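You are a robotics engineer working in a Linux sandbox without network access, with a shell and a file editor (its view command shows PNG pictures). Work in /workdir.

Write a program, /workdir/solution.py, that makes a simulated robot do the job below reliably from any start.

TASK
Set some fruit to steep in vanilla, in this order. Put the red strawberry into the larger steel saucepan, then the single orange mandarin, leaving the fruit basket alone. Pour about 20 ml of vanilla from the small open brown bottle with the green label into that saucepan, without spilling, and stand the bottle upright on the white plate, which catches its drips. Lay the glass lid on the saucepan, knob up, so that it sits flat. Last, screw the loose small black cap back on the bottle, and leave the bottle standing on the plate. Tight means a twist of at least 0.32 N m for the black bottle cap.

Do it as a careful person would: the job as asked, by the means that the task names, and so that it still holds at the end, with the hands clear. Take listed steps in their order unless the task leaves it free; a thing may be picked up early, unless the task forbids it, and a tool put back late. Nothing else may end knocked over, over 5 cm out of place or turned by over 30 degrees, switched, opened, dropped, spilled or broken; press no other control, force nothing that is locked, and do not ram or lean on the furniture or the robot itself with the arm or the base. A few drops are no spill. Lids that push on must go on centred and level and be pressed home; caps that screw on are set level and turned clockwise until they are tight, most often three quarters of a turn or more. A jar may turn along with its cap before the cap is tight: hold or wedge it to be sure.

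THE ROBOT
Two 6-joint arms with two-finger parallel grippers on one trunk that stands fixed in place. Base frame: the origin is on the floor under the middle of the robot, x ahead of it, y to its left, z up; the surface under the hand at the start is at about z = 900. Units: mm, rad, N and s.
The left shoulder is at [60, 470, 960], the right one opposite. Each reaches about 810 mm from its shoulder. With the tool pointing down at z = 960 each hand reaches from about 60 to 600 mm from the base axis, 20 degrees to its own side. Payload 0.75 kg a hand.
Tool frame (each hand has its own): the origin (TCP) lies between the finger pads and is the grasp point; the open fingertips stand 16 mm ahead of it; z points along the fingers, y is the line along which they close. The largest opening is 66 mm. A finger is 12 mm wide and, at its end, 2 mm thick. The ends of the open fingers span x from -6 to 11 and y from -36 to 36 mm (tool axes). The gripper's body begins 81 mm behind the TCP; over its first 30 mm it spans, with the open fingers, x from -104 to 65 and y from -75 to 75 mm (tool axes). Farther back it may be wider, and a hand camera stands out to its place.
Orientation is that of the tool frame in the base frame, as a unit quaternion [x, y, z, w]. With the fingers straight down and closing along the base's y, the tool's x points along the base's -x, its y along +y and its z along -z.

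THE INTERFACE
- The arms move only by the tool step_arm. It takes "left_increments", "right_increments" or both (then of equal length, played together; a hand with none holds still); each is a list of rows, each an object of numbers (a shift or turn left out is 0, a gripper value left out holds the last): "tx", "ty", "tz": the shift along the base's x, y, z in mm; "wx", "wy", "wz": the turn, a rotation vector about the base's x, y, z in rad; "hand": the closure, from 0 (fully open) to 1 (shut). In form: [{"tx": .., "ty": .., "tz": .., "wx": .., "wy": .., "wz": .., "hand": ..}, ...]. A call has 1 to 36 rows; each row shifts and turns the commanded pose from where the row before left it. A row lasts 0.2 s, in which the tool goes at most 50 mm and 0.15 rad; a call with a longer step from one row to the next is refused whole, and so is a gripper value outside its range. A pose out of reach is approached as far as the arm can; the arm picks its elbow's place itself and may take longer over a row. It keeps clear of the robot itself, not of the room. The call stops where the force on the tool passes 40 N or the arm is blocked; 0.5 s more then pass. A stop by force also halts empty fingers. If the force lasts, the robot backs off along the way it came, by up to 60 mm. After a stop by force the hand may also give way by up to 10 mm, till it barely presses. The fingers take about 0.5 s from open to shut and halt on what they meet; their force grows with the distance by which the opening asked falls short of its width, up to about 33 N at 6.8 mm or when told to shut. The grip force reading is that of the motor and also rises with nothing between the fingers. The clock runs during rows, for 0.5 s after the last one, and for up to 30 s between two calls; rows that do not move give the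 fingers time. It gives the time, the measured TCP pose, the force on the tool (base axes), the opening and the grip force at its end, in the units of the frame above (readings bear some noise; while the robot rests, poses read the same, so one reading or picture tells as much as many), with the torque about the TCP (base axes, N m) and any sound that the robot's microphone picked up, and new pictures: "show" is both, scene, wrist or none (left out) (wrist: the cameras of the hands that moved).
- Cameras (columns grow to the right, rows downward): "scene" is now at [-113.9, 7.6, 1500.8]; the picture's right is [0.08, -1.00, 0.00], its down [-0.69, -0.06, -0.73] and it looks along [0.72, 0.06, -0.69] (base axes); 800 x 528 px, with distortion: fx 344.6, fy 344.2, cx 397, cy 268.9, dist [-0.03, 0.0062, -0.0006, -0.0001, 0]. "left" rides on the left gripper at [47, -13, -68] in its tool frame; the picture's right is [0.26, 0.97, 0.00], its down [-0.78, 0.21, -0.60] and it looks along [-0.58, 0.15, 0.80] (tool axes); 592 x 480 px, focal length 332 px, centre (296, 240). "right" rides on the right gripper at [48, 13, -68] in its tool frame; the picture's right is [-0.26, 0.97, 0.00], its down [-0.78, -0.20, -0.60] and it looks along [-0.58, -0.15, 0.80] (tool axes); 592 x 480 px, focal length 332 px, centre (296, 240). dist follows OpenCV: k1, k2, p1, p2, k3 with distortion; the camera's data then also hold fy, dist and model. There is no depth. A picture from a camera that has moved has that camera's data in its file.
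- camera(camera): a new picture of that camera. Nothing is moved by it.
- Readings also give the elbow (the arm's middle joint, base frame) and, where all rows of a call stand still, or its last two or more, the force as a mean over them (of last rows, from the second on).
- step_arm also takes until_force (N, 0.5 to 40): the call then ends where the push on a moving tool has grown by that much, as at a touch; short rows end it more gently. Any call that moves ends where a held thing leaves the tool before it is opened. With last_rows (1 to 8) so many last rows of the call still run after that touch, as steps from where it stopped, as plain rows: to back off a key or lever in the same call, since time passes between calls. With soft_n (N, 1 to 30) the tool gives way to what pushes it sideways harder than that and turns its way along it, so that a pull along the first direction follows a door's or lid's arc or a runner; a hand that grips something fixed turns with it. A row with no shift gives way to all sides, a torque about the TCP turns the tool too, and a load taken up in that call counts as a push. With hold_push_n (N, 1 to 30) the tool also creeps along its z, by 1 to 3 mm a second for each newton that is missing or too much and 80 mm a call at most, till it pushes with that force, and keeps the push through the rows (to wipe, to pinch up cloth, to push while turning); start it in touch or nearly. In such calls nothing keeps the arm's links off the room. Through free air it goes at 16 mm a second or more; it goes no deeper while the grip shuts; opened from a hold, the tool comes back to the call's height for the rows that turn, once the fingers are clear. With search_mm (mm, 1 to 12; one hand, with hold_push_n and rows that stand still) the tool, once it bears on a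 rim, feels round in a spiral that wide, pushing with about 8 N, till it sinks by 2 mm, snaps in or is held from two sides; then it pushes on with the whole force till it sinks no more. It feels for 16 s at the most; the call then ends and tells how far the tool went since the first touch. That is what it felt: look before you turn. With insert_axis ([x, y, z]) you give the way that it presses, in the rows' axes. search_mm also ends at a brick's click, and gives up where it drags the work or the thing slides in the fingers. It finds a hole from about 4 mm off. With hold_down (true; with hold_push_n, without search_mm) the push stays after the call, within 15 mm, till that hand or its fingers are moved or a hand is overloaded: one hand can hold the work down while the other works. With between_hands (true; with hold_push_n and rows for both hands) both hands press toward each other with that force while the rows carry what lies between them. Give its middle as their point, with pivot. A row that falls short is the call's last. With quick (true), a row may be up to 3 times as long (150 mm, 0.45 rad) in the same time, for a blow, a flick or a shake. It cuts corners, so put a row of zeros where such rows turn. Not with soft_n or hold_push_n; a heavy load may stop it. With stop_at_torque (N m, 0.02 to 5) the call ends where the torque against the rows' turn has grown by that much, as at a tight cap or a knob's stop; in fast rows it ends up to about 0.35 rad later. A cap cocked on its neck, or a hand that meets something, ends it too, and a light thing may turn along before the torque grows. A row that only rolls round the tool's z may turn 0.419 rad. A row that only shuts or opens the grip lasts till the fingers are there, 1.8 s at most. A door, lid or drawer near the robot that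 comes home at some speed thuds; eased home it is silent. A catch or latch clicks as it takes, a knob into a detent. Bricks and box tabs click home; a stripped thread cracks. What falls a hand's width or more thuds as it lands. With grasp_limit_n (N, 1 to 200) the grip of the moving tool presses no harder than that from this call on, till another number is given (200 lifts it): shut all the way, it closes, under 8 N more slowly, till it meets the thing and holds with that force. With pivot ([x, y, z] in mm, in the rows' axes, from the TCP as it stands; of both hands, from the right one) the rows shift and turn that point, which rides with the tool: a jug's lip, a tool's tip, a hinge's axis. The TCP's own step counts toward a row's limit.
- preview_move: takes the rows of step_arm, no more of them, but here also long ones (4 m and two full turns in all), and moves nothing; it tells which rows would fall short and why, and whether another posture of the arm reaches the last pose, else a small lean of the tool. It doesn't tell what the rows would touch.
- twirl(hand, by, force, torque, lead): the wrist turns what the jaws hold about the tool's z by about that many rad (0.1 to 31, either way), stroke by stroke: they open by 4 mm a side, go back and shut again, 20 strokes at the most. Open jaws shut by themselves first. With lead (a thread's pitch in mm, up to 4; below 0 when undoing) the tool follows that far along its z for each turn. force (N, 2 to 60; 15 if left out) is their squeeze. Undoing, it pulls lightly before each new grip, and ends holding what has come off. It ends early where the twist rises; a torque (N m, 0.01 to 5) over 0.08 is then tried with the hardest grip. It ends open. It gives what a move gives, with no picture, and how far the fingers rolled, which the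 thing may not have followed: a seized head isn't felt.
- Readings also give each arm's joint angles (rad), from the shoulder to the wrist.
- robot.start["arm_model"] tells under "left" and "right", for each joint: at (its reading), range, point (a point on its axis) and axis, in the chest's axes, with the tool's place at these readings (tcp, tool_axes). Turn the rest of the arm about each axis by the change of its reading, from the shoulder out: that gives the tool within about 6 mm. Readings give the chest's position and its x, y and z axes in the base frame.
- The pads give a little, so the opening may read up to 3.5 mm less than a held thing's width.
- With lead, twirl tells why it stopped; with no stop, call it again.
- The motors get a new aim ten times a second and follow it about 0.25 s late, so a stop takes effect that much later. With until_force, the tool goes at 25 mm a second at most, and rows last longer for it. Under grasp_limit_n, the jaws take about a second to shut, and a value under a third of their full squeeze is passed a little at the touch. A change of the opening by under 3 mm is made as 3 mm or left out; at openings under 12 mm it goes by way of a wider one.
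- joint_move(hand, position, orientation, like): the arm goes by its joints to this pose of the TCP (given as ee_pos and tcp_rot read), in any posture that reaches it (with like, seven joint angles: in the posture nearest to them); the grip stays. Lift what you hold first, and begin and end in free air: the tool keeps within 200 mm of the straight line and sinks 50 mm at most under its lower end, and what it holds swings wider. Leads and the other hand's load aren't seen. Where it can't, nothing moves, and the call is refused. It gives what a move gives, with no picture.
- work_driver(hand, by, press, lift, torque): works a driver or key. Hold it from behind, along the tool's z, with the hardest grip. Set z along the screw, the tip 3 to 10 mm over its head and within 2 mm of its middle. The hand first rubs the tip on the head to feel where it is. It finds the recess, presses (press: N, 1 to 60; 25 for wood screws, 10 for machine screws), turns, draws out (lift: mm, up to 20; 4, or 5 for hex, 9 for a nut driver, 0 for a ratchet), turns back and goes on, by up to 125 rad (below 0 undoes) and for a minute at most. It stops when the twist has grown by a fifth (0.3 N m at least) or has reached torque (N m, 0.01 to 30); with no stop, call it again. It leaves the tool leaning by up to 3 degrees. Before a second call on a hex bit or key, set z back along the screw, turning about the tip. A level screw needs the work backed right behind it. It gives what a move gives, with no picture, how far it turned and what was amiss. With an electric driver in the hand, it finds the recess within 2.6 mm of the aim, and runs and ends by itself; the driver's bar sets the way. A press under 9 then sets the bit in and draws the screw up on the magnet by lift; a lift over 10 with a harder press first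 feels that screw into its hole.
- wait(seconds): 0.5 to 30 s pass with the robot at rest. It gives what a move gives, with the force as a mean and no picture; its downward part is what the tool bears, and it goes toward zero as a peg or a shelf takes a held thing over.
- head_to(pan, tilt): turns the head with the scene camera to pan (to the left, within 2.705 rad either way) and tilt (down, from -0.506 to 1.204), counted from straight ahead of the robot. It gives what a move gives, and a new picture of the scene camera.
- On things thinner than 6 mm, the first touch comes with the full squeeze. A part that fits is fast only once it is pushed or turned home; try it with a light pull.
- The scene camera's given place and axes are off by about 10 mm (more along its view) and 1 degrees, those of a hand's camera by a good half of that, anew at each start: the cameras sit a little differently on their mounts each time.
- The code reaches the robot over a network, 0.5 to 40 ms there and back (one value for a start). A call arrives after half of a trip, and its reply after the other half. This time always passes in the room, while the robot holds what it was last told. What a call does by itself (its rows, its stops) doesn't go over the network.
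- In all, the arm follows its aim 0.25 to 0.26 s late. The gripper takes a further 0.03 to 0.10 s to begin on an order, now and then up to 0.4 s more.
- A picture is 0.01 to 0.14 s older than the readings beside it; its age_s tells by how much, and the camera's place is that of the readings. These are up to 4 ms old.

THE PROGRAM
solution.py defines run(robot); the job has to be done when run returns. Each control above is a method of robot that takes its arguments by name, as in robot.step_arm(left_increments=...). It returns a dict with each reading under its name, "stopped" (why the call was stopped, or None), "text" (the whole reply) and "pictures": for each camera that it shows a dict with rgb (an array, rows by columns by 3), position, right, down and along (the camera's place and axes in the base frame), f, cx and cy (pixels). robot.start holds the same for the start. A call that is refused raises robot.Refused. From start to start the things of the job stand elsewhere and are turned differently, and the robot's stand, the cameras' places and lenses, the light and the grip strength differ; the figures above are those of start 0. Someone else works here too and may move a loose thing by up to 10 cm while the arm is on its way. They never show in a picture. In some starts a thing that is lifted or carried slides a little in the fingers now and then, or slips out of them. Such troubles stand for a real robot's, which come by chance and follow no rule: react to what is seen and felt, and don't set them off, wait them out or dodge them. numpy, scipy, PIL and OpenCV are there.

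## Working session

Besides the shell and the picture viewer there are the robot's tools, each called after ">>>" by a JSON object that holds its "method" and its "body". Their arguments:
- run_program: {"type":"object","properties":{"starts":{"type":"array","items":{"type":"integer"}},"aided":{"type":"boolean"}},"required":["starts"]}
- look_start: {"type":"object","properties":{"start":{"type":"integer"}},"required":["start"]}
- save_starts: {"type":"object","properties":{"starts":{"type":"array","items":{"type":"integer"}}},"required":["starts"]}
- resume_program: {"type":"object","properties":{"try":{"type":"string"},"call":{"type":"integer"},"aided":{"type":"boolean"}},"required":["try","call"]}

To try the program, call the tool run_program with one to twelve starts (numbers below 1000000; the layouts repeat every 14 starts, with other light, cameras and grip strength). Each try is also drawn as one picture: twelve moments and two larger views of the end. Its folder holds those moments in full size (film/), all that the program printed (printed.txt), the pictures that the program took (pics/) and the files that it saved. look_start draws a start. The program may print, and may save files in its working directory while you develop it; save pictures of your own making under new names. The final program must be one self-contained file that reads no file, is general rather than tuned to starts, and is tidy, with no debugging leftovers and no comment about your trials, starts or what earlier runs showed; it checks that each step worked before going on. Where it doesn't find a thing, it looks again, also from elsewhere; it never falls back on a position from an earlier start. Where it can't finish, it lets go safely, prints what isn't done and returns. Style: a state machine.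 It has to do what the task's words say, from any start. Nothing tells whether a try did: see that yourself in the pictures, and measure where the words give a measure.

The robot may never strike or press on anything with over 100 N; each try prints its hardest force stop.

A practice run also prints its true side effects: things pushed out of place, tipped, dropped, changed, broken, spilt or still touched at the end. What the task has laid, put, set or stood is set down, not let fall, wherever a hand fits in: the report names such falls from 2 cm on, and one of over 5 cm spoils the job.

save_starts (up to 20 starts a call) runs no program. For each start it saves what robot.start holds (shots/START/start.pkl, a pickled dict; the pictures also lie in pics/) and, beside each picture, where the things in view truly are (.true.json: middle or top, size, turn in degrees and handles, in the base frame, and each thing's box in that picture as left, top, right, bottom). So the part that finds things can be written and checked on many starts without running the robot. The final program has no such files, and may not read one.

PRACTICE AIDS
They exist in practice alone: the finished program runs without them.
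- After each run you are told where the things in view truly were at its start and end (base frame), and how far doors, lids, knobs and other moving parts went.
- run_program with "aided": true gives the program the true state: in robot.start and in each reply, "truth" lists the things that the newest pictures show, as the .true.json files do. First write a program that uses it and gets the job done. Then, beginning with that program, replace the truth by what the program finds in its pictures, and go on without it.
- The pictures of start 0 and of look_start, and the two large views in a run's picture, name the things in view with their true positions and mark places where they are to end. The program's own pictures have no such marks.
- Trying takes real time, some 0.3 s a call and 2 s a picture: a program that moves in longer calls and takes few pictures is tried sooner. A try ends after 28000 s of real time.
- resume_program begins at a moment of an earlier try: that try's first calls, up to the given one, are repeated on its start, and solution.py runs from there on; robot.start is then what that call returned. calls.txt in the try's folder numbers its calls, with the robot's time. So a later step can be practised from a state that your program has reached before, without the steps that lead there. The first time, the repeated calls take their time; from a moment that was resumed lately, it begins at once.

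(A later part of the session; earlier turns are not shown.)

```bash
cd /workdir; ls -la dev dev/parts; wc -l dev/parts/*; cat dev/exp.sh
```

```text
dev:
total 116
drwxr-xr-x 3 agent agent 4096 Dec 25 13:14 .
drwxr-xr-x 7 agent agent 4096 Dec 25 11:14 ..
-rw-r--r-- 1 agent agent 5066 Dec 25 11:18 an1.py
-rw-r--r-- 1 agent agent  693 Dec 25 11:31 an2.py
-rw-r--r-- 1 agent agent  644 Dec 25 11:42 an3.py
-rw-r--r-- 1 agent agent 3940 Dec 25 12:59 devkit.py
-rw-r--r-- 1 agent agent  615 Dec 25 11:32 e2.py
-rw-r--r-- 1 agent agent  863 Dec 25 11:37 e3.py
-rw-r--r-- 1 agent agent 2774 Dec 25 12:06 e4.py
-rw-r--r-- 1 agent agent 2001 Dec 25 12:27 e5.py
-rw-r--r-- 1 agent agent  627 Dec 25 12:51 e6.py
-rw-r--r-- 1 agent agent 1089 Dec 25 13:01 e7.py
-rwxr-xr-x 1 agent agent   79 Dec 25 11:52 exp.sh
-rw-r--r-- 1 agent agent 3794 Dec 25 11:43 fing.pkl
-rw-r--r-- 1 agent agent 4703 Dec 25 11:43 fing.py
-rw-r--r-- 1 agent agent 2912 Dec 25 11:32 kin0.py
-rw-r--r-- 1 agent agent 2044 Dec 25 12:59 lib.py
-rw-r--r-- 1 agent agent 1002 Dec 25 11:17 mont.py
drwxr-xr-x 2 agent agent 4096 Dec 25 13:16 parts
-rw-r--r-- 1 agent agent 1599 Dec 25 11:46 t1.py
-rw-r--r-- 1 agent agent 3135 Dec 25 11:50 t2.py
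-rw-r--r-- 1 agent agent 1172 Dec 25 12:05 t3.py
-rw-r--r-- 1 agent agent  811 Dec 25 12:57 t4.py
-rw-r--r-- 1 agent agent 1025 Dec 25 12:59 t5.py
-rw-r--r-- 1 agent agent  479 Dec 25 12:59 t6.py
-rw-r--r-- 1 agent agent 1833 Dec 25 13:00 t7.py
-rw-r--r-- 1 agent agent 2123 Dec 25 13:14 t8.py

dev/parts:
total 96
drwxr-xr-x 2 agent agent  4096 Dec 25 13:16 .
drwxr-xr-x 3 agent agent  4096 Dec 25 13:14 ..
-rw-r--r-- 1 agent agent  4830 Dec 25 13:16 10_geometry.py
-rw-r--r-- 1 agent agent  7166 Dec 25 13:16 20_pictures.py
-rw-r--r-- 1 agent agent  8821 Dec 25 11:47 30_map.py
-rw-r--r-- 1 agent agent 11603 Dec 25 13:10 40_things.py
-rw-r--r-- 1 agent agent  4888 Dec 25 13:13 45_room.py
-rw-r--r-- 1 agent agent  8449 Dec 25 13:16 50_arms.py
-rw-r--r-- 1 agent agent 11770 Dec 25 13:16 55_plans.py
-rw-r--r-- 1 agent agent  1831 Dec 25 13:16 57_gauge.py
-rw-r--r-- 1 agent agent  9999 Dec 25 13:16 60_job.py
  146 dev/parts/10_geometry.py
  135 dev/parts/20_pictures.py
  166 dev/parts/30_map.py
  222 dev/parts/40_things.py
   96 dev/parts/45_room.py
  193 dev/parts/50_arms.py
  235 dev/parts/55_plans.py
   34 dev/parts/57_gauge.py
  205 dev/parts/60_job.py
 1432 total
#!/bin/bash
cd /workdir/dev; cat parts/[1-6]*.py devkit.py $1 > ../solution.py
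```

```bash
cd /workdir/dev; cat parts/10_geometry.py parts/20_pictures.py parts/30_map.py
```

```text
import copy

import cv2
import numpy as np
from scipy.ndimage import map_coordinates
from scipy.optimize import least_squares
from scipy.spatial import cKDTree
from scipy.spatial.transform import Rotation

# ----------------------------------------------------------------------------------------------
# Geometry and kinematics (mm, rad)
# ----------------------------------------------------------------------------------------------

HANDS = ("right", "left")
INWARD = {"right": 1.0, "left": -1.0}
OTHER = {"right": "left", "left": "right"}
SHOULDER = {"right": np.array([60.0, -470.0, 960.0]), "left": np.array([60.0, 470.0, 960.0])}
UPPER_ARM, FOREARM, HAND_LENGTH, UPPER_BEND = 305.9, 300.0, 199.7, 0.1965
JOINT_LOW = np.array([-3.0, -1.75, 0.42, -3.0, -1.78, -3.02])
JOINT_HIGH = np.array([3.0, 1.17, 3.0, 3.0, 2.16, 3.02])
MAX_OPENING = 66.0
COUNTER = 900.0
UP = np.array([0.0, 0.0, 1.0])


class Trouble(Exception):
    """A step did not work."""


def unit(v):
    return v / np.linalg.norm(v, axis=-1, keepdims=True)


def rot(vector):
    return Rotation.from_rotvec(vector).as_matrix()


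def rotvec(matrix):
    return Rotation.from_matrix(matrix).as_rotvec()


def rot_y(a):
    return np.array([[np.cos(a), 0, np.sin(a)], [0, 1, 0], [-np.sin(a), 0, np.cos(a)]])


def rot_z(a):
    return np.array([[np.cos(a), -np.sin(a), 0], [np.sin(a), np.cos(a), 0], [0, 0, 1]])


def heading(a):
    return np.array([np.cos(a), np.sin(a), 0.0])


def at_height(point, z):
    return np.array([point[0], point[1], z], float)


def flat_distance(a, b):
    return np.linalg.norm(np.asarray(a)[..., :2] - np.asarray(b)[..., :2], axis=-1)


def angle_between(a, b):
    return np.arccos(np.clip(unit(a) @ unit(b), -1, 1))


class Pose:
    """A rigid transform: position p and axes R."""

    def __init__(self, p=(0.0, 0.0, 0.0), R=np.eye(3)):
        self.p, self.R = np.array(p, float), np.array(R, float)

    def __matmul__(self, other):
        return Pose(self.p + self.R @ other.p, self.R @ other.R)

    def inverse(self):
        return Pose(-self.R.T @ self.p, self.R.T)

    def place(self, points):
        return np.asarray(points, float) @ self.R.T + self.p

    def local(self, points):
        return (np.asarray(points, float) - self.p) @ self.R

    def shifted(self, offset):
        return Pose(self.p + offset, self.R)

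    def nudged(self, step):
        """Shifted by step[:3] and turned about its own origin by step[3:]."""
        return Pose(self.p + step[:3], rot(step[3:]) @ self.R)

    def turned(self, vector, pivot):
        return Pose(pivot + rot(vector) @ (self.p - pivot), rot(vector) @ self.R)

    def step_to(self, other):
        return np.r_[other.p - self.p, rotvec(other.R @ self.R.T)]


def tool_axes(yaw, tilt, roll=0.0):
    """Fingers down, leaning forward by tilt toward the heading yaw, rolled about themselves."""
    return rot_z(yaw) @ rot_y(np.pi - tilt) @ rot_z(roll)


def bearing(hand, point):
    """The heading from a shoulder to a point."""
    return np.arctan2(point[1] - SHOULDER[hand][1], point[0] - SHOULDER[hand][0])


def polar_pose(hand, yaw, radius, z, tilt, roll=0.0):
    return Pose(at_height(SHOULDER[hand] + radius * heading(yaw), z), tool_axes(yaw, tilt, roll))


def arm_chain(hand, q):
    """Elbow, wrist and tool pose at the joint angles q."""
    elbow = SHOULDER[hand] + UPPER_ARM * (rot_z(q[0]) @ rot_y(q[1] + UPPER_BEND))[:, 2]
    forearm = rot_z(q[0]) @ rot_y(q[1] + q[2])
    wrist = elbow + FOREARM * forearm[:, 2]
    axes = forearm @ rot_z(q[3]) @ rot_y(q[4]) @ rot_z(q[5])
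    return elbow, wrist, Pose(wrist + HAND_LENGTH * axes[:, 2], axes)


def forward(hand, q):
    return arm_chain(hand, q)[2]


def inverse(hand, pose, slack=0.0):
    """Joint angles (elbow up, wrist bent down) for a tool pose, or None beyond the limits."""
    wrist = pose.p - HAND_LENGTH * pose.R[:, 2] - SHOULDER[hand]
    span = np.linalg.norm(wrist)
    if not 100 < span < UPPER_ARM + FOREARM:
        return None
    yaw = np.arctan2(wrist[1], wrist[0])
    lean = np.arctan2(np.hypot(wrist[0], wrist[1]), wrist[2])
    upper = lean - np.arccos((UPPER_ARM**2 + span**2 - FOREARM**2) / (2 * UPPER_ARM * span))
    fore = lean + np.arccos((FOREARM**2 + span**2 - UPPER_ARM**2) / (2 * FOREARM * span))
    W = (rot_z(yaw) @ rot_y(fore)).T @ pose.R
    q = np.array([yaw, upper - UPPER_BEND, fore - upper + UPPER_BEND, np.arctan2(W[1, 2], W[0, 2]),
                  np.arccos(np.clip(W[2, 2], -1, 1)), np.arctan2(W[2, 1], -W[2, 0])])
    margin = slack * np.array([0.03, 0.03, 0.15, 0.03, 0.03, 0.03])
    return q if np.all((q > JOINT_LOW - margin) & (q < JOINT_HIGH + margin)) else None


def read_joints(reply, hand):
    q = np.array(reply[hand + "_joint angles"], float)[[0, 1, 3, 4, 5, 6]]
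    return q * np.where([1, 0, 0, 1, 0, 1], INWARD[hand], 1.0)


# ----------------------------------------------------------------------------------------------
# Pictures, and where the hand cameras sit on the hands
# ----------------------------------------------------------------------------------------------

NOMINAL_MOUNT = {
    hand: Pose([47.7, 12.65 * s, -67.7], Rotation.from_matrix(np.transpose(
        [[-0.2557 * s, 0.9668, 0.0], [-0.7755, -0.2052 * s, -0.5971], [-0.5772, -0.1526 * s, 0.8022]]
    )).as_matrix()) for hand, s in INWARD.items()}

# The three outline edges of a finger that its camera sees: back, inner side and tip (tool frame,
# y counted from the half opening), with the number of points probed on each.
FINGER_EDGES = ((np.array([[9.32, 4.09, 10.5], [14.36, 14.95, -14.5]]), 16),
                (np.array([[-3.17, 0.43, 10.5], [-15.85, 3.95, -24.5]]), 22),
                (np.array([[4.1, -0.03, 15.42], [-1.9, -0.03, 15.08]]), 6))
FINGER_CORNERS = np.array([[8.4, 0, 15.6], [8.4, 2.5, 15.6], [-1.6, 0, 15.1], [-1.6, 2.5, 15.1],
                           [19, 6, -38], [19, 24, -38], [-22, 5, -42], [-22, 26, -42],
                           [28, 6, -50], [28, 27, -50], [-30, 8, -62], [-30, 28, -62]])


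def sample(image, uv):
    return map_coordinates(image, [uv[..., 1], uv[..., 0]], order=1, mode="nearest")


class Picture:
    """An undistorted picture with the pose of its camera."""

    def __init__(self, data, hand=None, opening=MAX_OPENING):
        self.hand, self.opening = hand, opening
        self.f, self.centre = float(data["f"]), np.array([data["cx"], data["cy"]], float)
        self.K = np.array([[self.f, 0, data["cx"]], [0, self.f, data["cy"]], [0, 0, 1.0]])
        self.rgb = np.ascontiguousarray(data["rgb"], np.uint8)
        if "dist" in data:
            lens = self.K.copy()
            lens[1, 1] = data.get("fy", self.f)
            self.rgb = cv2.undistort(self.rgb, lens, np.array(data["dist"], float), None, self.K)
        self.grey = cv2.cvtColor(self.rgb, cv2.COLOR_RGB2GRAY).astype(np.float32)
        axes = np.stack([data["right"], data["down"], data["along"]], 1)
        self.pose = Pose(data["position"], Rotation.from_matrix(axes).as_matrix())
        self.clear = np.ones(self.grey.shape, bool)
        self.located, self.tones = False, {}

    def project(self, points, pose=None):
        seen = (pose or self.pose).local(points)
        return seen[..., :2] / np.maximum(seen[..., 2:], 1e-3) * self.f + self.centre

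    def rays(self, uv):
        flat = (np.asarray(uv, float) - self.centre) / self.f
        return np.concatenate([flat, np.ones_like(flat[..., :1])], -1) @ self.pose.R.T

    def on_level(self, uv, z=COUNTER):
        rays = self.rays(uv)
        return self.pose.p + rays * (z - self.pose.p[2]) / np.minimum(rays[..., 2:], -1e-3)

    def shows(self, uv, border=2):
        """Which pixel positions lie in the picture and are not behind a finger."""
        height, width = self.grey.shape
        inside = np.all((uv >= border) & (uv <= np.array([width, height]) - 1 - border), -1)
        at = np.where(inside[..., None], np.round(uv), 0).astype(int)
        return inside & self.clear[at[..., 1], at[..., 0]]

    def mask_fingers(self, mount):
        mask = np.zeros(self.grey.shape, np.uint8)
        for side in (-1, 1):
            corners = (FINGER_CORNERS + [0, self.opening / 2, 0]) * [1, side, 1]
            uv = np.clip(self.project(corners, mount), -4000, 4000).astype(np.int32)
            for part in (uv[:8], uv[4:]):
                cv2.fillConvexPoly(mask, cv2.convexHull(part), 1)
        self.clear = cv2.dilate(mask, np.ones((7, 7), np.uint8)) == 0

    def hiding(self, points):
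        """A copy of the picture in which what lies behind these points counts as not shown."""
        uv = self.project(points[self.pose.local(points)[:, 2] > 10])
        mask = np.zeros(self.grey.shape, np.uint8)
        cv2.fillConvexPoly(mask, cv2.convexHull(np.clip(uv, -4000, 4000).astype(np.int32)), 1)
        hidden = copy.copy(self)
        hidden.clear = self.clear & (mask == 0)
        return hidden

    def from_above(self, image, z, low, size, pitch):
        """The image as seen on the level z: columns along x, rows along y, from the corner low."""
        level = np.array([[pitch, 0, low[0]], [0, pitch, low[1]], [0, 0, z]], float)
        level[:, 2] -= self.pose.p
        return cv2.warpPerspective(image, self.K @ self.pose.R.T @ level, tuple(int(n) for n in size),
                                   flags=cv2.INTER_LINEAR | cv2.WARP_INVERSE_MAP)


def strongest_edges(image, uv, normals, reach):
    """Along each normal: the offset of the steepest rise of the image, and its slope."""
    steps = np.arange(-reach, reach + 0.01, 0.25)
    slope = 4 * np.gradient(sample(image, uv[:, None] + steps[:, None] * normals[:, None]), axis=1)
    peak = slope.max(1)
    near = np.abs(steps - steps[slope.argmax(1)][:, None]) < 2
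    weight = np.clip(slope - 0.5 * peak[:, None], 0, None) * near
    return (weight * steps).sum(1) / (weight.sum(1) + 1e-9), peak


def calibrate_mount(hand, pictures):
    """The camera's pose in the tool frame, from the outlines of the fingers against the wall."""
    nominal = NOMINAL_MOUNT[hand]
    edges = []
    for picture in pictures:
        smooth = cv2.GaussianBlur(picture.grey, (0, 0), 0.7)
        slopes = np.gradient(cv2.GaussianBlur(np.log(smooth + 25), (0, 0), 3))
        for side in (-1, 1):
            for index, (ends, count) in enumerate(FINGER_EDGES):
                points = np.linspace(*(ends + [0, picture.opening / 2, 0]) * [1, side, 1], count)
                along = unit(np.diff(picture.project(points[[0, -1]], nominal), axis=0)[0])
                normal = np.array([-along[1], along[0]]) * side * (1 if index else -1)
                rise = np.clip(slopes[1] * normal[0] + slopes[0] * normal[1], -0.05, 0.08)
                edges.append((picture, smooth, rise, points, normal))
    grid = np.mgrid[-16:16.1:1, -16:16.1:1, -16:16.1:2].reshape(3, -1).T
    score = sum(sample(rise, picture.project(points - grid[:, None], nominal)).mean(1)
                for picture, _, rise, points, _ in edges)
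    step = np.r_[grid[np.argmax(score)], 0, 0, 0]

    def misfit(x):
        gaps = []
        for picture, ends, found in seen:
            a, b = picture.project(ends, nominal.nudged(x))
            gaps.append((found - a) @ (unit(b - a)[::-1] * [1, -1]))
        return np.r_[np.concatenate(gaps), x[:3] / 25, x[3:] / 0.035]

    for reach in (10, 5, 3):
        seen = []
        for picture, smooth, _, points, normal in edges:
            uv = picture.project(points, nominal.nudged(step))
            offset, slope = strongest_edges(smooth, uv, np.tile(normal, (len(uv), 1)), reach)
            good = (slope > 3) & picture.shows(uv, 8)
            seen.append((picture, points[[0, -1]], (uv + offset[:, None] * normal)[good]))
        step = least_squares(misfit, step, loss="cauchy", f_scale=reach / 6, x_scale="jac").x
    if np.sum(np.abs(misfit(step)) < 0.7) < 0.7 * sum(len(edge[3]) for edge in edges):
        raise Trouble(f"the {hand} camera does not see its fingers clearly")
    return nominal.nudged(step)


# ----------------------------------------------------------------------------------------------
# The speckles of the counter as a map, which tells where a hand camera truly is
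# ----------------------------------------------------------------------------------------------

MAP_LOW, MAP_HIGH = np.array([200.0, -800.0]), np.array([950.0, 850.0])
POSE_SPREAD = np.array([5.0, 5.0, 5.0, 0.04, 0.04, 0.04])


class Speckles:
    """Features of the counter: places, directions, descriptors and how blurred each was seen."""

    def __init__(self, xy=np.zeros((0, 2)), angle=(), look=np.zeros((0, 128), np.float32), blur=()):
        self.xy, self.angle, self.look, self.blur = xy, np.array(angle), look, np.array(blur)

    def __getitem__(self, index):
        return Speckles(self.xy[index], self.angle[index], self.look[index], self.blur[index])

    def __add__(self, other):
        return Speckles(np.r_[self.xy, other.xy], np.r_[self.angle, other.angle],
                        np.r_[self.look, other.look], np.r_[self.blur, other.blur])

    def points(self):
        return np.c_[self.xy, np.full(len(self.xy), COUNTER)]


def pixel_footprint(picture, points):
    """How many mm of the counter one pixel covers at these points, in the worse direction."""
    offset = points - picture.pose.p
    depth = offset @ picture.pose.R[:, 2]
    size = depth / picture.f * np.linalg.norm(offset, axis=-1) / max(picture.pose.p[2] - COUNTER, 1)
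    return np.where(depth > 10, size, np.inf)


def find_speckles(picture):
    """SIFT features of the picture laid flat on the counter at 1 mm a pixel."""
    grid = np.mgrid[MAP_LOW[0]:MAP_HIGH[0]:10, MAP_LOW[1]:MAP_HIGH[1]:10, COUNTER:COUNTER + 1]
    grid = grid.reshape(3, -1).T
    grid = grid[(pixel_footprint(picture, grid) < 2.2) & picture.shows(picture.project(grid))]
    if len(grid) < 15:
        return Speckles()
    low = grid[:, :2].min(0) - 10
    size = (grid[:, :2].max(0) + 10 - low).astype(int)
    fine = picture.from_above(picture.grey, COUNTER, low - 1 / 3, 3 * size, 1 / 3)
    flat = np.log(cv2.resize(fine, tuple(size), interpolation=cv2.INTER_AREA) + 20)
    rows, columns = np.indices(flat.shape)
    points = np.stack([columns + low[0], rows + low[1], np.full(flat.shape, COUNTER)], -1)
    valid = picture.from_above(picture.clear.astype(np.float32), COUNTER, low, size, 1.0) > 0.99
    valid = (valid & (pixel_footprint(picture, points) < 2.2)).astype(np.float32)
    mean = cv2.GaussianBlur(flat * valid, (0, 0), 6) / (cv2.GaussianBlur(valid, (0, 0), 6) + 1e-6)
    detail = cv2.GaussianBlur((flat - mean) * valid, (0, 0), 0.7)
    contrast = 30 / max(1.48 * np.median(np.abs(detail[valid > 0])), 0.02)
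    image = np.clip(detail * contrast + 100, 0, 255).astype(np.uint8)
    sift = cv2.SIFT_create(3500, contrastThreshold=0.025, enable_precise_upscale=True)
    keys, looks = sift.detectAndCompute(image, cv2.erode(valid.astype(np.uint8), np.ones((9, 9))))
    if looks is None:
        return Speckles()
    found = Speckles(np.array([k.pt for k in keys]) + low, [k.angle for k in keys], looks)
    found.blur = pixel_footprint(picture, found.points())
    return found


def match_speckles(a, b, gate):
    """Index pairs of features that look alike and agree on one distortion of the counter."""
    first, second = [], []
    if len(a.xy) and len(b.xy):
        cells = np.floor(a.xy / 60).astype(int)
        for cell in np.unique(cells, axis=0):
            i = np.flatnonzero(np.all(cells == cell, 1))
            j = np.flatnonzero(np.all(np.abs(b.xy - (cell + 0.5) * 60) < 30 + gate, 1))
            if len(j) < 2:
                continue
            unlike = 2 * 512.0**2 - 2 * a.look[i] @ b.look[j].T
            unlike[np.abs((a.angle[i, None] - b.angle[j] + 180) % 360 - 180) > 25] = 1e7
            best = j[unlike.argmin(1)]
            elsewhere = flat_distance(b.xy[best, None], b.xy[j]) > 2
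            good = unlike.min(1) < np.minimum(0.62 * np.where(elsewhere, unlike, 1e7).min(1), 260**2)
            first.extend(i[good])
            second.extend(best[good])
    first, second = np.array(first, int), np.array(second, int)
    if len(first) >= 12:
        warp, agree = cv2.findHomography(a.xy[first], b.xy[second], cv2.USAC_MAGSAC, 1.0)
        if warp is not None and agree.sum() >= 12:
            return first[agree.ravel() > 0], second[agree.ravel() > 0]
    return first[:0], second[:0]


def counter_jacobian(picture, points):
    """How the counter points that pixels look at move when the camera's pose is nudged."""
    arm = points - picture.pose.p
    moves = np.zeros((len(points), 3, 6))
    moves[:, :, :3] = np.eye(3)
    moves[:, :, 3:] = np.cross(np.eye(3), arm[:, None]).transpose(0, 2, 1)
    return moves[:, :2] - (arm[:, :2] / arm[:, 2:])[:, :, None] * moves[:, 2:]


class CounterMap:
    def __init__(self, pictures):
        """Adjusts the poses of overlapping pictures till they agree on the counter."""
        guesses = [picture.pose for picture in pictures]
        for gate in (70, 6):
            found = [find_speckles(picture) for picture in pictures]
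            pixels = [picture.project(own.points()) for picture, own in zip(pictures, found)]
            links = []
            for a in range(len(pictures)):
                for b in range(a):
                    i, j = match_speckles(found[a], found[b], gate)
                    if len(i):
                        noise = 0.1 + 0.15 * np.hypot(found[a].blur[i], found[b].blur[j])
                        links.append((a, b, pixels[a][i], pixels[b][j], noise))
            self.adjust(pictures, guesses, links)
        self.speckles = Speckles()
        for index, (picture, own, uv) in enumerate(zip(pictures, found, pixels)):
            picture.located = sum(len(link[4]) for link in links if index in link[:2]) > 60
            if picture.located:
                own.xy = picture.on_level(uv)[:, :2]
                self.speckles += own

    @staticmethod
    def adjust(pictures, guesses, links):
        for tolerance in (100, 100, 20, 8, 3, 2, 2, 2):
            weight = np.tile(POSE_SPREAD**-2, len(pictures))
            normal = np.diag(weight)
            pull = weight * np.concatenate([p.pose.step_to(g) for p, g in zip(pictures, guesses)])
            for a, b, uv_a, uv_b, noise in links:
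                at_a, at_b = pictures[a].on_level(uv_a), pictures[b].on_level(uv_b)
                gap = (at_b - at_a)[:, :2] / noise[:, None]
                J = np.concatenate([counter_jacobian(pictures[a], at_a),
                                    -counter_jacobian(pictures[b], at_b)], 2) / noise[:, None, None]
                # Gaps count relative to the cameras' height, or the map would gain by shrinking.
                height = pictures[a].pose.p[2] + pictures[b].pose.p[2] - 2 * COUNTER
                J[:, :, [2, 8]] += gap[:, :, None] / height
                trust = 1 / (1 + (gap**2).sum(1) / tolerance**2)
                index = np.r_[6 * a:6 * a + 6, 6 * b:6 * b + 6]
                normal[np.ix_(index, index)] += np.einsum("n,nij,nik->jk", trust, J, J)
                pull[index] += np.einsum("n,nij,ni->j", trust, J, gap)
            for picture, step in zip(pictures, np.linalg.solve(normal, pull).reshape(-1, 6)):
                picture.pose = picture.pose.nudged(step)

    def locate(self, picture):
        """Corrects the picture's guessed pose; what it shows for the first time joins the map."""
        guess = picture.pose
        own = find_speckles(picture)
        uv = picture.project(own.points())
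        i, j = match_speckles(own, self.speckles, 40)
        if not len(i):
            return
        noise = 0.1 + 0.15 * np.hypot(own.blur[i], self.speckles.blur[j])
        for tolerance in (100, 100, 10, 3, 2, 2):
            points = picture.on_level(uv[i])
            gap = (self.speckles.xy[j] - points[:, :2]) / noise[:, None]
            J = counter_jacobian(picture, points) / noise[:, None, None]
            trust = 1 / (1 + (gap**2).sum(1) / tolerance**2)
            normal = np.diag(POSE_SPREAD**-2) + np.einsum("n,nij,nik->jk", trust, J, J)
            pull = picture.pose.step_to(guess) / POSE_SPREAD**2 + np.einsum("n,nij,ni->j", trust, J, gap)
            picture.pose = picture.pose.nudged(np.linalg.solve(normal, pull))
        picture.spread = np.sqrt(np.diag(np.linalg.inv(normal)))
        picture.matches = len(i)
        picture.located = (np.sum(trust > 0.4) >= 12 and np.all(picture.spread < POSE_SPREAD / 5)
                           and np.all(np.abs(guess.step_to(picture.pose)) < 4 * POSE_SPREAD))
        if not picture.located:
            picture.pose = guess
        elif np.all(picture.spread < POSE_SPREAD / 40):
            own.xy = picture.on_level(uv)[:, :2]
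            self.speckles += own[cKDTree(own.xy[i]).query(own.xy)[0] > 8]
```

```bash
cd /workdir/dev; cat parts/40_things.py parts/45_room.py
```

```text
# ----------------------------------------------------------------------------------------------
# The things of the job: their shapes, and how they are found in pictures
# ----------------------------------------------------------------------------------------------

# A thing's frame has its origin in the middle of its underside.
PAN_INSIDE, PAN_RIM, PAN_HEIGHT, PAN_FLOOR = 82.0, 89.2, 92.7, 4.0
PLATE_WELL, PLATE_RIM, PLATE_HEIGHT, PLATE_FLOOR = 66.0, 100.0, 20.4, 6.0
LID_RIM, LID_RIM_HEIGHT, KNOB_RADIUS, KNOB_HEIGHT = 89.9, 10.7, 20.0, 52.5
BOTTLE_RADIUS, BOTTLE_HEIGHT, LABEL = 24.7, 123.5, (10.0, 65.5)
CAP_RADIUS, CAP_HEIGHT = 13.5, 16.0
SEARCH_LOW, SEARCH_HIGH = np.array([220.0, -520.0]), np.array([780.0, 600.0])


def tone(picture, name):
    """An image that is the higher, the more a pixel is bright, dark, warm, cream or teal."""
    if name not in picture.tones:
        r, g, b = cv2.split(cv2.GaussianBlur(picture.rgb.astype(np.float32), (0, 0), 0.6))
        picture.tones[name] = {"bright": lambda: np.sqrt(r + g + b) / 14,
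                               "dark": lambda: np.sqrt(r + g + b) / -14,
                               "warm": lambda: 4 * (r - b) / (r + b + 300),
                               "cream": lambda: np.sqrt(r) / 8,
                               "teal": lambda: 4 * (g - r) / (g + r + 60)}[name]()
    return picture.tones[name]


def coloured(picture, name):
    r, g, b = cv2.split(cv2.GaussianBlur(picture.rgb.astype(np.float32), (0, 0), 1.5))
    if name == "red":
        return (r > 1.55 * g + 6) & (r > 1.55 * b + 6) & (g - b < 0.2 * (r - b))
    if name == "orange":
        return (r > 1.6 * b + 30) & (g - b > 0.2 * (r - b)) & (g - b < 0.75 * (r - b))
    return (g > 1.25 * r + 5) & (b > 1.1 * r + 2) & (b < 1.15 * g)


# An outline is a list of edges: the tone that is high inside, and points with their tangents and
# outward directions.

def arc(name, radius, z, angles, outward=None):
    radial = np.c_[np.cos(angles), np.sin(angles), 0 * angles]
    outward = radial if outward is None else np.tile(outward, (len(angles), 1))
    return name, radius * radial + z * UP, np.cross(UP, radial), outward


def flanks(name, radius, low, high, eye, count):
    """The two sides of an upright cylinder as seen from the eye."""
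    facing, half = facing_angles(radius, eye)
    radial = np.repeat([heading(facing - half), heading(facing + half)], count, 0)
    heights = np.tile(np.linspace(low, high, count), 2)[:, None]
    return name, radius * radial + heights * UP, np.tile(UP, (2 * count, 1)), radial


def facing_angles(radius, eye):
    return np.arctan2(eye[1], eye[0]), np.arccos(min(radius / (np.hypot(eye[0], eye[1]) + 1e-6), 1))


def ring_outline(radius, z):
    return lambda eye: [arc("bright", radius, z, np.linspace(0, 2 * np.pi, 120, endpoint=False))]


def ball_outline(radius, half_height, middle):
    axes = np.array([radius, radius, half_height])

    def outline(eye):
        toward = (eye - middle * UP) / axes
        u = unit(np.cross(toward, [1.0, 0.1, 0.0]))
        angles = np.linspace(0, 2 * np.pi, 48, endpoint=False)[:, None]
        radial = np.cos(angles) * u + np.sin(angles) * np.cross(unit(toward), u)
        share = 1 / max(toward @ toward, 1.1)
        rim = share * toward + np.sqrt(1 - share) * radial
        return [("warm", rim * axes + middle * UP, unit(np.cross(toward, radial) * axes), radial)]
    return outline


def bottle_outline(eye):
    facing, half = facing_angles(BOTTLE_RADIUS, eye)
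    front = facing + half * np.linspace(-0.85, 0.85, 16)
    return [flanks("teal", BOTTLE_RADIUS, LABEL[0] + 6, LABEL[1] - 6, eye, 14),
            arc("cream", BOTTLE_RADIUS, LABEL[1], front, UP), arc("cream", BOTTLE_RADIUS, LABEL[0], front, -UP)]


def cap_outline(eye):
    facing, half = facing_angles(CAP_RADIUS, eye)
    angles = np.linspace(-np.pi, np.pi, 40, endpoint=False)
    front = np.abs(angles) < half
    return [arc("dark", CAP_RADIUS, CAP_HEIGHT - 0.5, facing + angles[~front]),
            arc("dark", CAP_RADIUS, 0.0, facing + angles[front]),
            flanks("dark", CAP_RADIUS, 3, CAP_HEIGHT - 3, eye, 3)]


def fit_outline(pictures, outline, guess, spread, reaches=(8, 4, 2), slack=0.6):
    """Moves the outline onto the pictures' edges, within the spread of each freedom.

    Returns the pose, the share of the visible outline that lies on edges, and how many whole
    outlines' worth was visible.
    """
    spread, step = np.array(spread, float) + 1e-6, np.zeros(6)

    def misfit(x):
        pose = guess.nudged(x * spread)
        return np.concatenate([((picture.project(pose.place(points)) - found) * normals).sum(1) / noise
                               for picture, points, found, normals, noise in seen] + [x])

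    for reach in reaches:
        pose, seen, probed, visible = guess.nudged(step * spread), [], 0, 0.0
        for picture in pictures:
            edges = outline(pose.local(picture.pose.p))
            scale = picture.f / max(np.linalg.norm(pose.p + 20 * UP - picture.pose.p), 60)
            for name, points, tangents, outwards in edges:
                uv, along, out = (picture.project(pose.place(points + 0.1 * d)) for d in (0, tangents, outwards))
                normals = (along - uv)[:, ::-1] * [1, -1]
                normals /= np.linalg.norm(normals, axis=1, keepdims=True) + 1e-9
                normals *= np.where(((out - uv) * normals).sum(1, keepdims=True) < 0, 1, -1)
                shown = picture.shows(uv, 4) & (picture.pose.local(pose.place(points))[:, 2] > 10)
                if not shown.any():
                    continue
                offset, slope = strongest_edges(tone(picture, name), uv[shown], normals[shown],
                                                max(reach * scale, 2.5))
                good = slope > 0.04
                probed += shown.sum()
                visible += shown.sum() / sum(len(edge[1]) for edge in edges)
                found = uv[shown] + offset[:, None] * normals[shown]
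                seen.append((picture, points[shown][good], found[good], normals[shown][good],
                             np.hypot(0.6, scale * max(slack, reach / 4))))
        if sum(len(edge[1]) for edge in seen) < 10:
            return guess, 0.0, visible
        step = least_squares(misfit, step, loss="cauchy", max_nfev=12).x
    return guess.nudged(step * spread), np.sum(np.abs(misfit(step)[:-6]) < 1.3) / probed, visible


def blob_guesses(colour, height, area):
    """Places under patches of a colour that have about the right size."""
    def guesses(pictures, floor):
        found = []
        for picture in pictures:
            mask = cv2.morphologyEx((coloured(picture, colour) & picture.clear).astype(np.uint8),
                                    cv2.MORPH_CLOSE, np.ones((7, 7), np.uint8))
            _, _, stats, middles = cv2.connectedComponentsWithStats(mask)
            for pixels, uv in zip(stats[1:, 4], middles[1:]):
                point = picture.on_level(uv, floor + height)
                share = pixels * (picture.pose.local(point)[2] / picture.f) ** 2 / area
                if pixels > 25 and 0.12 < share < 2.5:
                    if colour == "teal":
                        point = point + 18 * unit(at_height(point - picture.pose.p, 0))
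                    found.append((abs(np.log(share)), at_height(point, floor)))
        return [point for _, point in sorted(found, key=lambda entry: entry[0])]
    return guesses


def ring_guesses(name, radius, height):
    """Places where the pictures, laid flat at the ring's height, show a circle of its size."""
    pitch = min(2.5, radius / 9)
    size = ((SEARCH_HIGH - SEARCH_LOW) / pitch).astype(int)
    y, x = np.mgrid[-int(radius / pitch) - 3:int(radius / pitch) + 4,
                    -int(radius / pitch) - 3:int(radius / pitch) + 4].astype(np.float32) + 1e-3
    ring = np.exp(-0.5 * (np.hypot(x, y) - radius / pitch) ** 2)
    ring /= ring.sum()

    def guesses(pictures, floor):
        votes, voters = 0.0, 0.3
        for picture in pictures:
            view = floor + height, SEARCH_LOW, size, pitch
            flat = picture.from_above(tone(picture, name), *view)
            valid = cv2.erode(picture.from_above(picture.clear.astype(np.float32), *view), np.ones((3, 3)))
            rows, columns = np.indices(flat.shape)
            points = np.stack([columns * pitch + SEARCH_LOW[0], rows * pitch + SEARCH_LOW[1],
                               np.full(flat.shape, floor + height)], -1)
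            valid = ((valid > 0.99) & (picture.pose.local(points)[..., 2] > 10)).astype(np.float32)
            gy, gx = np.gradient(cv2.GaussianBlur(flat, (0, 0), 0.7))
            weight = valid / (np.hypot(gx, gy) + 0.08)
            votes = votes - sum(cv2.filter2D(g * weight, -1, ring * d / np.hypot(x, y),
                                             borderType=cv2.BORDER_CONSTANT) for g, d in ((gx, x), (gy, y)))
            voters = voters + cv2.filter2D(valid, -1, ring, borderType=cv2.BORDER_CONSTANT)
        score = (votes / voters).astype(np.float32)
        peaks = np.argwhere((score == cv2.dilate(score, np.ones((15, 15)))) & (score > 0.08))
        peaks = peaks[np.argsort(-score[tuple(peaks.T)])]
        return [at_height(peak[::-1] * pitch + SEARCH_LOW, floor) for peak in peaks]
    return guesses


class Kind:
    """How a thing looks, and the columns (radius, height) that it fills."""

    def __init__(self, guesses, outline, slack, columns):
        self.guesses, self.outline, self.slack, self.columns = guesses, outline, slack, columns


KINDS = {
    "pan": Kind(ring_guesses("bright", PAN_RIM, PAN_HEIGHT), ring_outline(PAN_RIM, PAN_HEIGHT), 0.6,
                [(PAN_RIM, PAN_HEIGHT)]),
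    "plate": Kind(ring_guesses("bright", PLATE_RIM, PLATE_HEIGHT), ring_outline(PLATE_RIM, PLATE_HEIGHT),
                  0.6, []),
    "lid": Kind(ring_guesses("bright", LID_RIM, LID_RIM_HEIGHT), ring_outline(LID_RIM, LID_RIM_HEIGHT), 0.6,
                [(LID_RIM, 16), (60, 30), (KNOB_RADIUS, 58)]),
    "strawberry": Kind(blob_guesses("red", 20, 1250), ball_outline(18.3, 22, 18.5), 1.8, [(22, 44)]),
    "mandarin": Kind(blob_guesses("orange", 23, 2800), ball_outline(32, 27.5, 22.5), 1.5, [(31, 46)]),
    "bottle": Kind(blob_guesses("teal", 34, 1100), bottle_outline, 0.6,
                   [(BOTTLE_RADIUS, 85), (13, BOTTLE_HEIGHT)]),
    "cap": Kind(ring_guesses("dark", CAP_RADIUS + 1, CAP_HEIGHT - 5), cap_outline, 0.5,
                [(CAP_RADIUS, CAP_HEIGHT)]),
}


def find(name, pictures, floor=COUNTER, near=None, within=140):
    """The place of a thing that stands on the floor, or None where the pictures do not show it."""
    kind = KINDS[name]
    tried, best = [], (0.0, None)
    for guess in ([] if near is None else [at_height(near, floor)]) + kind.guesses(pictures, floor):
        if (np.any(guess[:2] < SEARCH_LOW) or np.any(guess[:2] > SEARCH_HIGH) or len(tried) > 4
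                or near is not None and flat_distance(guess, near) > within
                or any(flat_distance(guess, other) < 15 for other in tried)):
            continue
        pose, support, visible = fit_outline(pictures, kind.outline, Pose(guess), (15, 15, 0, 0, 0, 0),
                                             (14, 7, 4, 2) if name == "bottle" else (7, 4, 2), kind.slack)
        tried.append(pose.p if support > 0.6 else np.zeros(3))
        merit = support * min(visible / 0.6, 1)
        if DEBUG: print('   ',name,guess,pose.p,'%.2f %.2f'%(support,visible))
        if merit > max(best[0], 0.45):
            best = merit, pose.p
    return best[1]


DEBUG = False
# ----------------------------------------------------------------------------------------------
# The shape of the hand, and the room that it has
# ----------------------------------------------------------------------------------------------

# Cross sections (z, x from, x to, y from, y to) in the tool frame; a finger's y counts from the
# half opening.
FINGER_SHAPE = ((15.5, -2, 9, 0, 3), (-14.5, -12, 15, 3, 15), (-38, -22, 19, 5, 24),
                (-50, -29, 28, 6, 29), (-62, -30, 24, 6, 29), (-76, -25, 20, 6, 29))
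BODY_SHAPES = (((-77, -30, 25, -75, 75), (-103, -30, 25, -75, 75)),
               ((-108, -104, -100, -25, 25), (-125, -112, -55, -25, 25), (-140, -119, -40, -25, 25),
                (-160, -78, -35, -25, 25)),
               ((-103, -40, 20, -32, 32), (-200, -35, 35, -35, 35)))


def skin(sections, spacing):
    """Points on the sides and ends of a body given by rectangular cross sections."""
    sections = np.array(sections, float)
    levels = np.vstack([np.linspace(a, b, int((a[0] - b[0]) / spacing) + 1, endpoint=False)
                        for a, b in zip(sections, sections[1:])] + [sections[-1]])
    points = []
    for z, x0, x1, y0, y1 in levels:
        x, y = np.meshgrid(np.linspace(x0, x1, int((x1 - x0) / spacing) + 2),
                           np.linspace(y0, y1, int((y1 - y0) / spacing) + 2))
        outside = (x == x0) | (x == x1) | (y == y0) | (y == y1) | (z == levels[0, 0])
        points.append(np.c_[x[outside], y[outside], np.full(outside.sum(), z)])
    return np.vstack(points)


COUNTER_FRONT = 275.0
FINGER_SKIN = skin(FINGER_SHAPE, 10)
BODY_SKIN = np.vstack([skin(shape, 15) for shape in BODY_SHAPES])
CAMERA_SKIN = skin(((-69, 44, 52, -13, 13), (-80, 40, 66, -13, 13), (-96, 48, 58, -13, 13)), 13)


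def hand_skin(hand, opening):
    finger = FINGER_SKIN + [0, opening / 2, 0]
    return np.vstack([finger, finger * [1, -1, 1], BODY_SKIN, CAMERA_SKIN + [0, 15 * INWARD[hand], 0]])


def load_skin(name):
    angles = np.linspace(0, 2 * np.pi, 24, endpoint=False)
    return np.vstack([arc("", radius, z, angles)[1] for radius, top in KINDS[name].columns for z in (0, top)])


def strain(hand, pose):
    """How ill a pose suits the arm: stretched out, wrist straight or rolled far. None: out of reach."""
    q = inverse(hand, pose)
    if q is None or q[4] < 0.22:
        return None
    return (4 * max(0.75 - q[2], 0) + 3 * max(0.5 - q[4], 0) + 2 * max(q[4] - 1.9, 0)
            + max(abs(q[3]) - 1.9, 0) + 0.5 * max(abs(q[5]) - 2.2, 0))


class Room:
    """Where the things of the job stand."""

    def __init__(self):
        self.places = {}

    def in_pan(self, point):
        return "pan" in self.places and flat_distance(point, self.places["pan"]) < PAN_INSIDE

    def on_plate(self, point):
        return "plate" in self.places and flat_distance(point, self.places["plate"]) < PLATE_WELL + 10

    def floor(self, point):
        return COUNTER + (PAN_FLOOR if self.in_pan(point) else PLATE_FLOOR if self.on_plate(point) else 0)

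    def above_ground(self, points):
        """The least height of the points over the counter and the plate."""
        radius = flat_distance(points, self.places["plate"])
        plate = np.interp(radius, [PLATE_WELL, PLATE_RIM, PLATE_RIM + 3, PLATE_RIM + 8],
                          [PLATE_FLOOR, PLATE_HEIGHT, PLATE_HEIGHT, 0])
        return (points[:, 2] - COUNTER - plate).min()

    def clearance(self, points, without=()):
        """The least distance of the points from the things, each taken as upright columns."""
        columns = np.array([[*place[:2], radius, place[2] + top] for name, place in self.places.items()
                            if name not in without for radius, top in KINDS[name].columns] + [[0, 0, 0, 0]])
        points = points[points[:, 2] < max(columns[:, 3].max() + 40, points[:, 2].min() + 1)]
        aside = flat_distance(points[:, None], columns) - columns[:, 2]
        above = points[:, 2:] - columns[:, 3]
        return np.where((aside > 0) & (above > 0), np.hypot(aside, above), np.maximum(aside, above)).min()

    def free_spots(self, name):
        """Places to stand a thing on: first on the plate, then on the counter beside it."""
        plate, radius = self.places["plate"], KINDS[name].columns[0][0]
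        offsets = [0, (PLATE_WELL - radius - 2) / 2, PLATE_WELL - radius - 2,
                   PLATE_RIM + radius + 15, PLATE_RIM + radius + 60, PLATE_RIM + radius + 110]
        for offset in offsets:
            for angle in np.linspace(0, 2 * np.pi, 16 if offset else 1, endpoint=False):
                spot = plate + offset * heading(angle)
                spot = at_height(spot, self.floor(spot))
                if (COUNTER_FRONT + radius + 15 < spot[0] < self.places["pan"][0] - 40
                        and self.clearance(spot[None] + UP, [name]) > radius + 10):
                    yield spot
```

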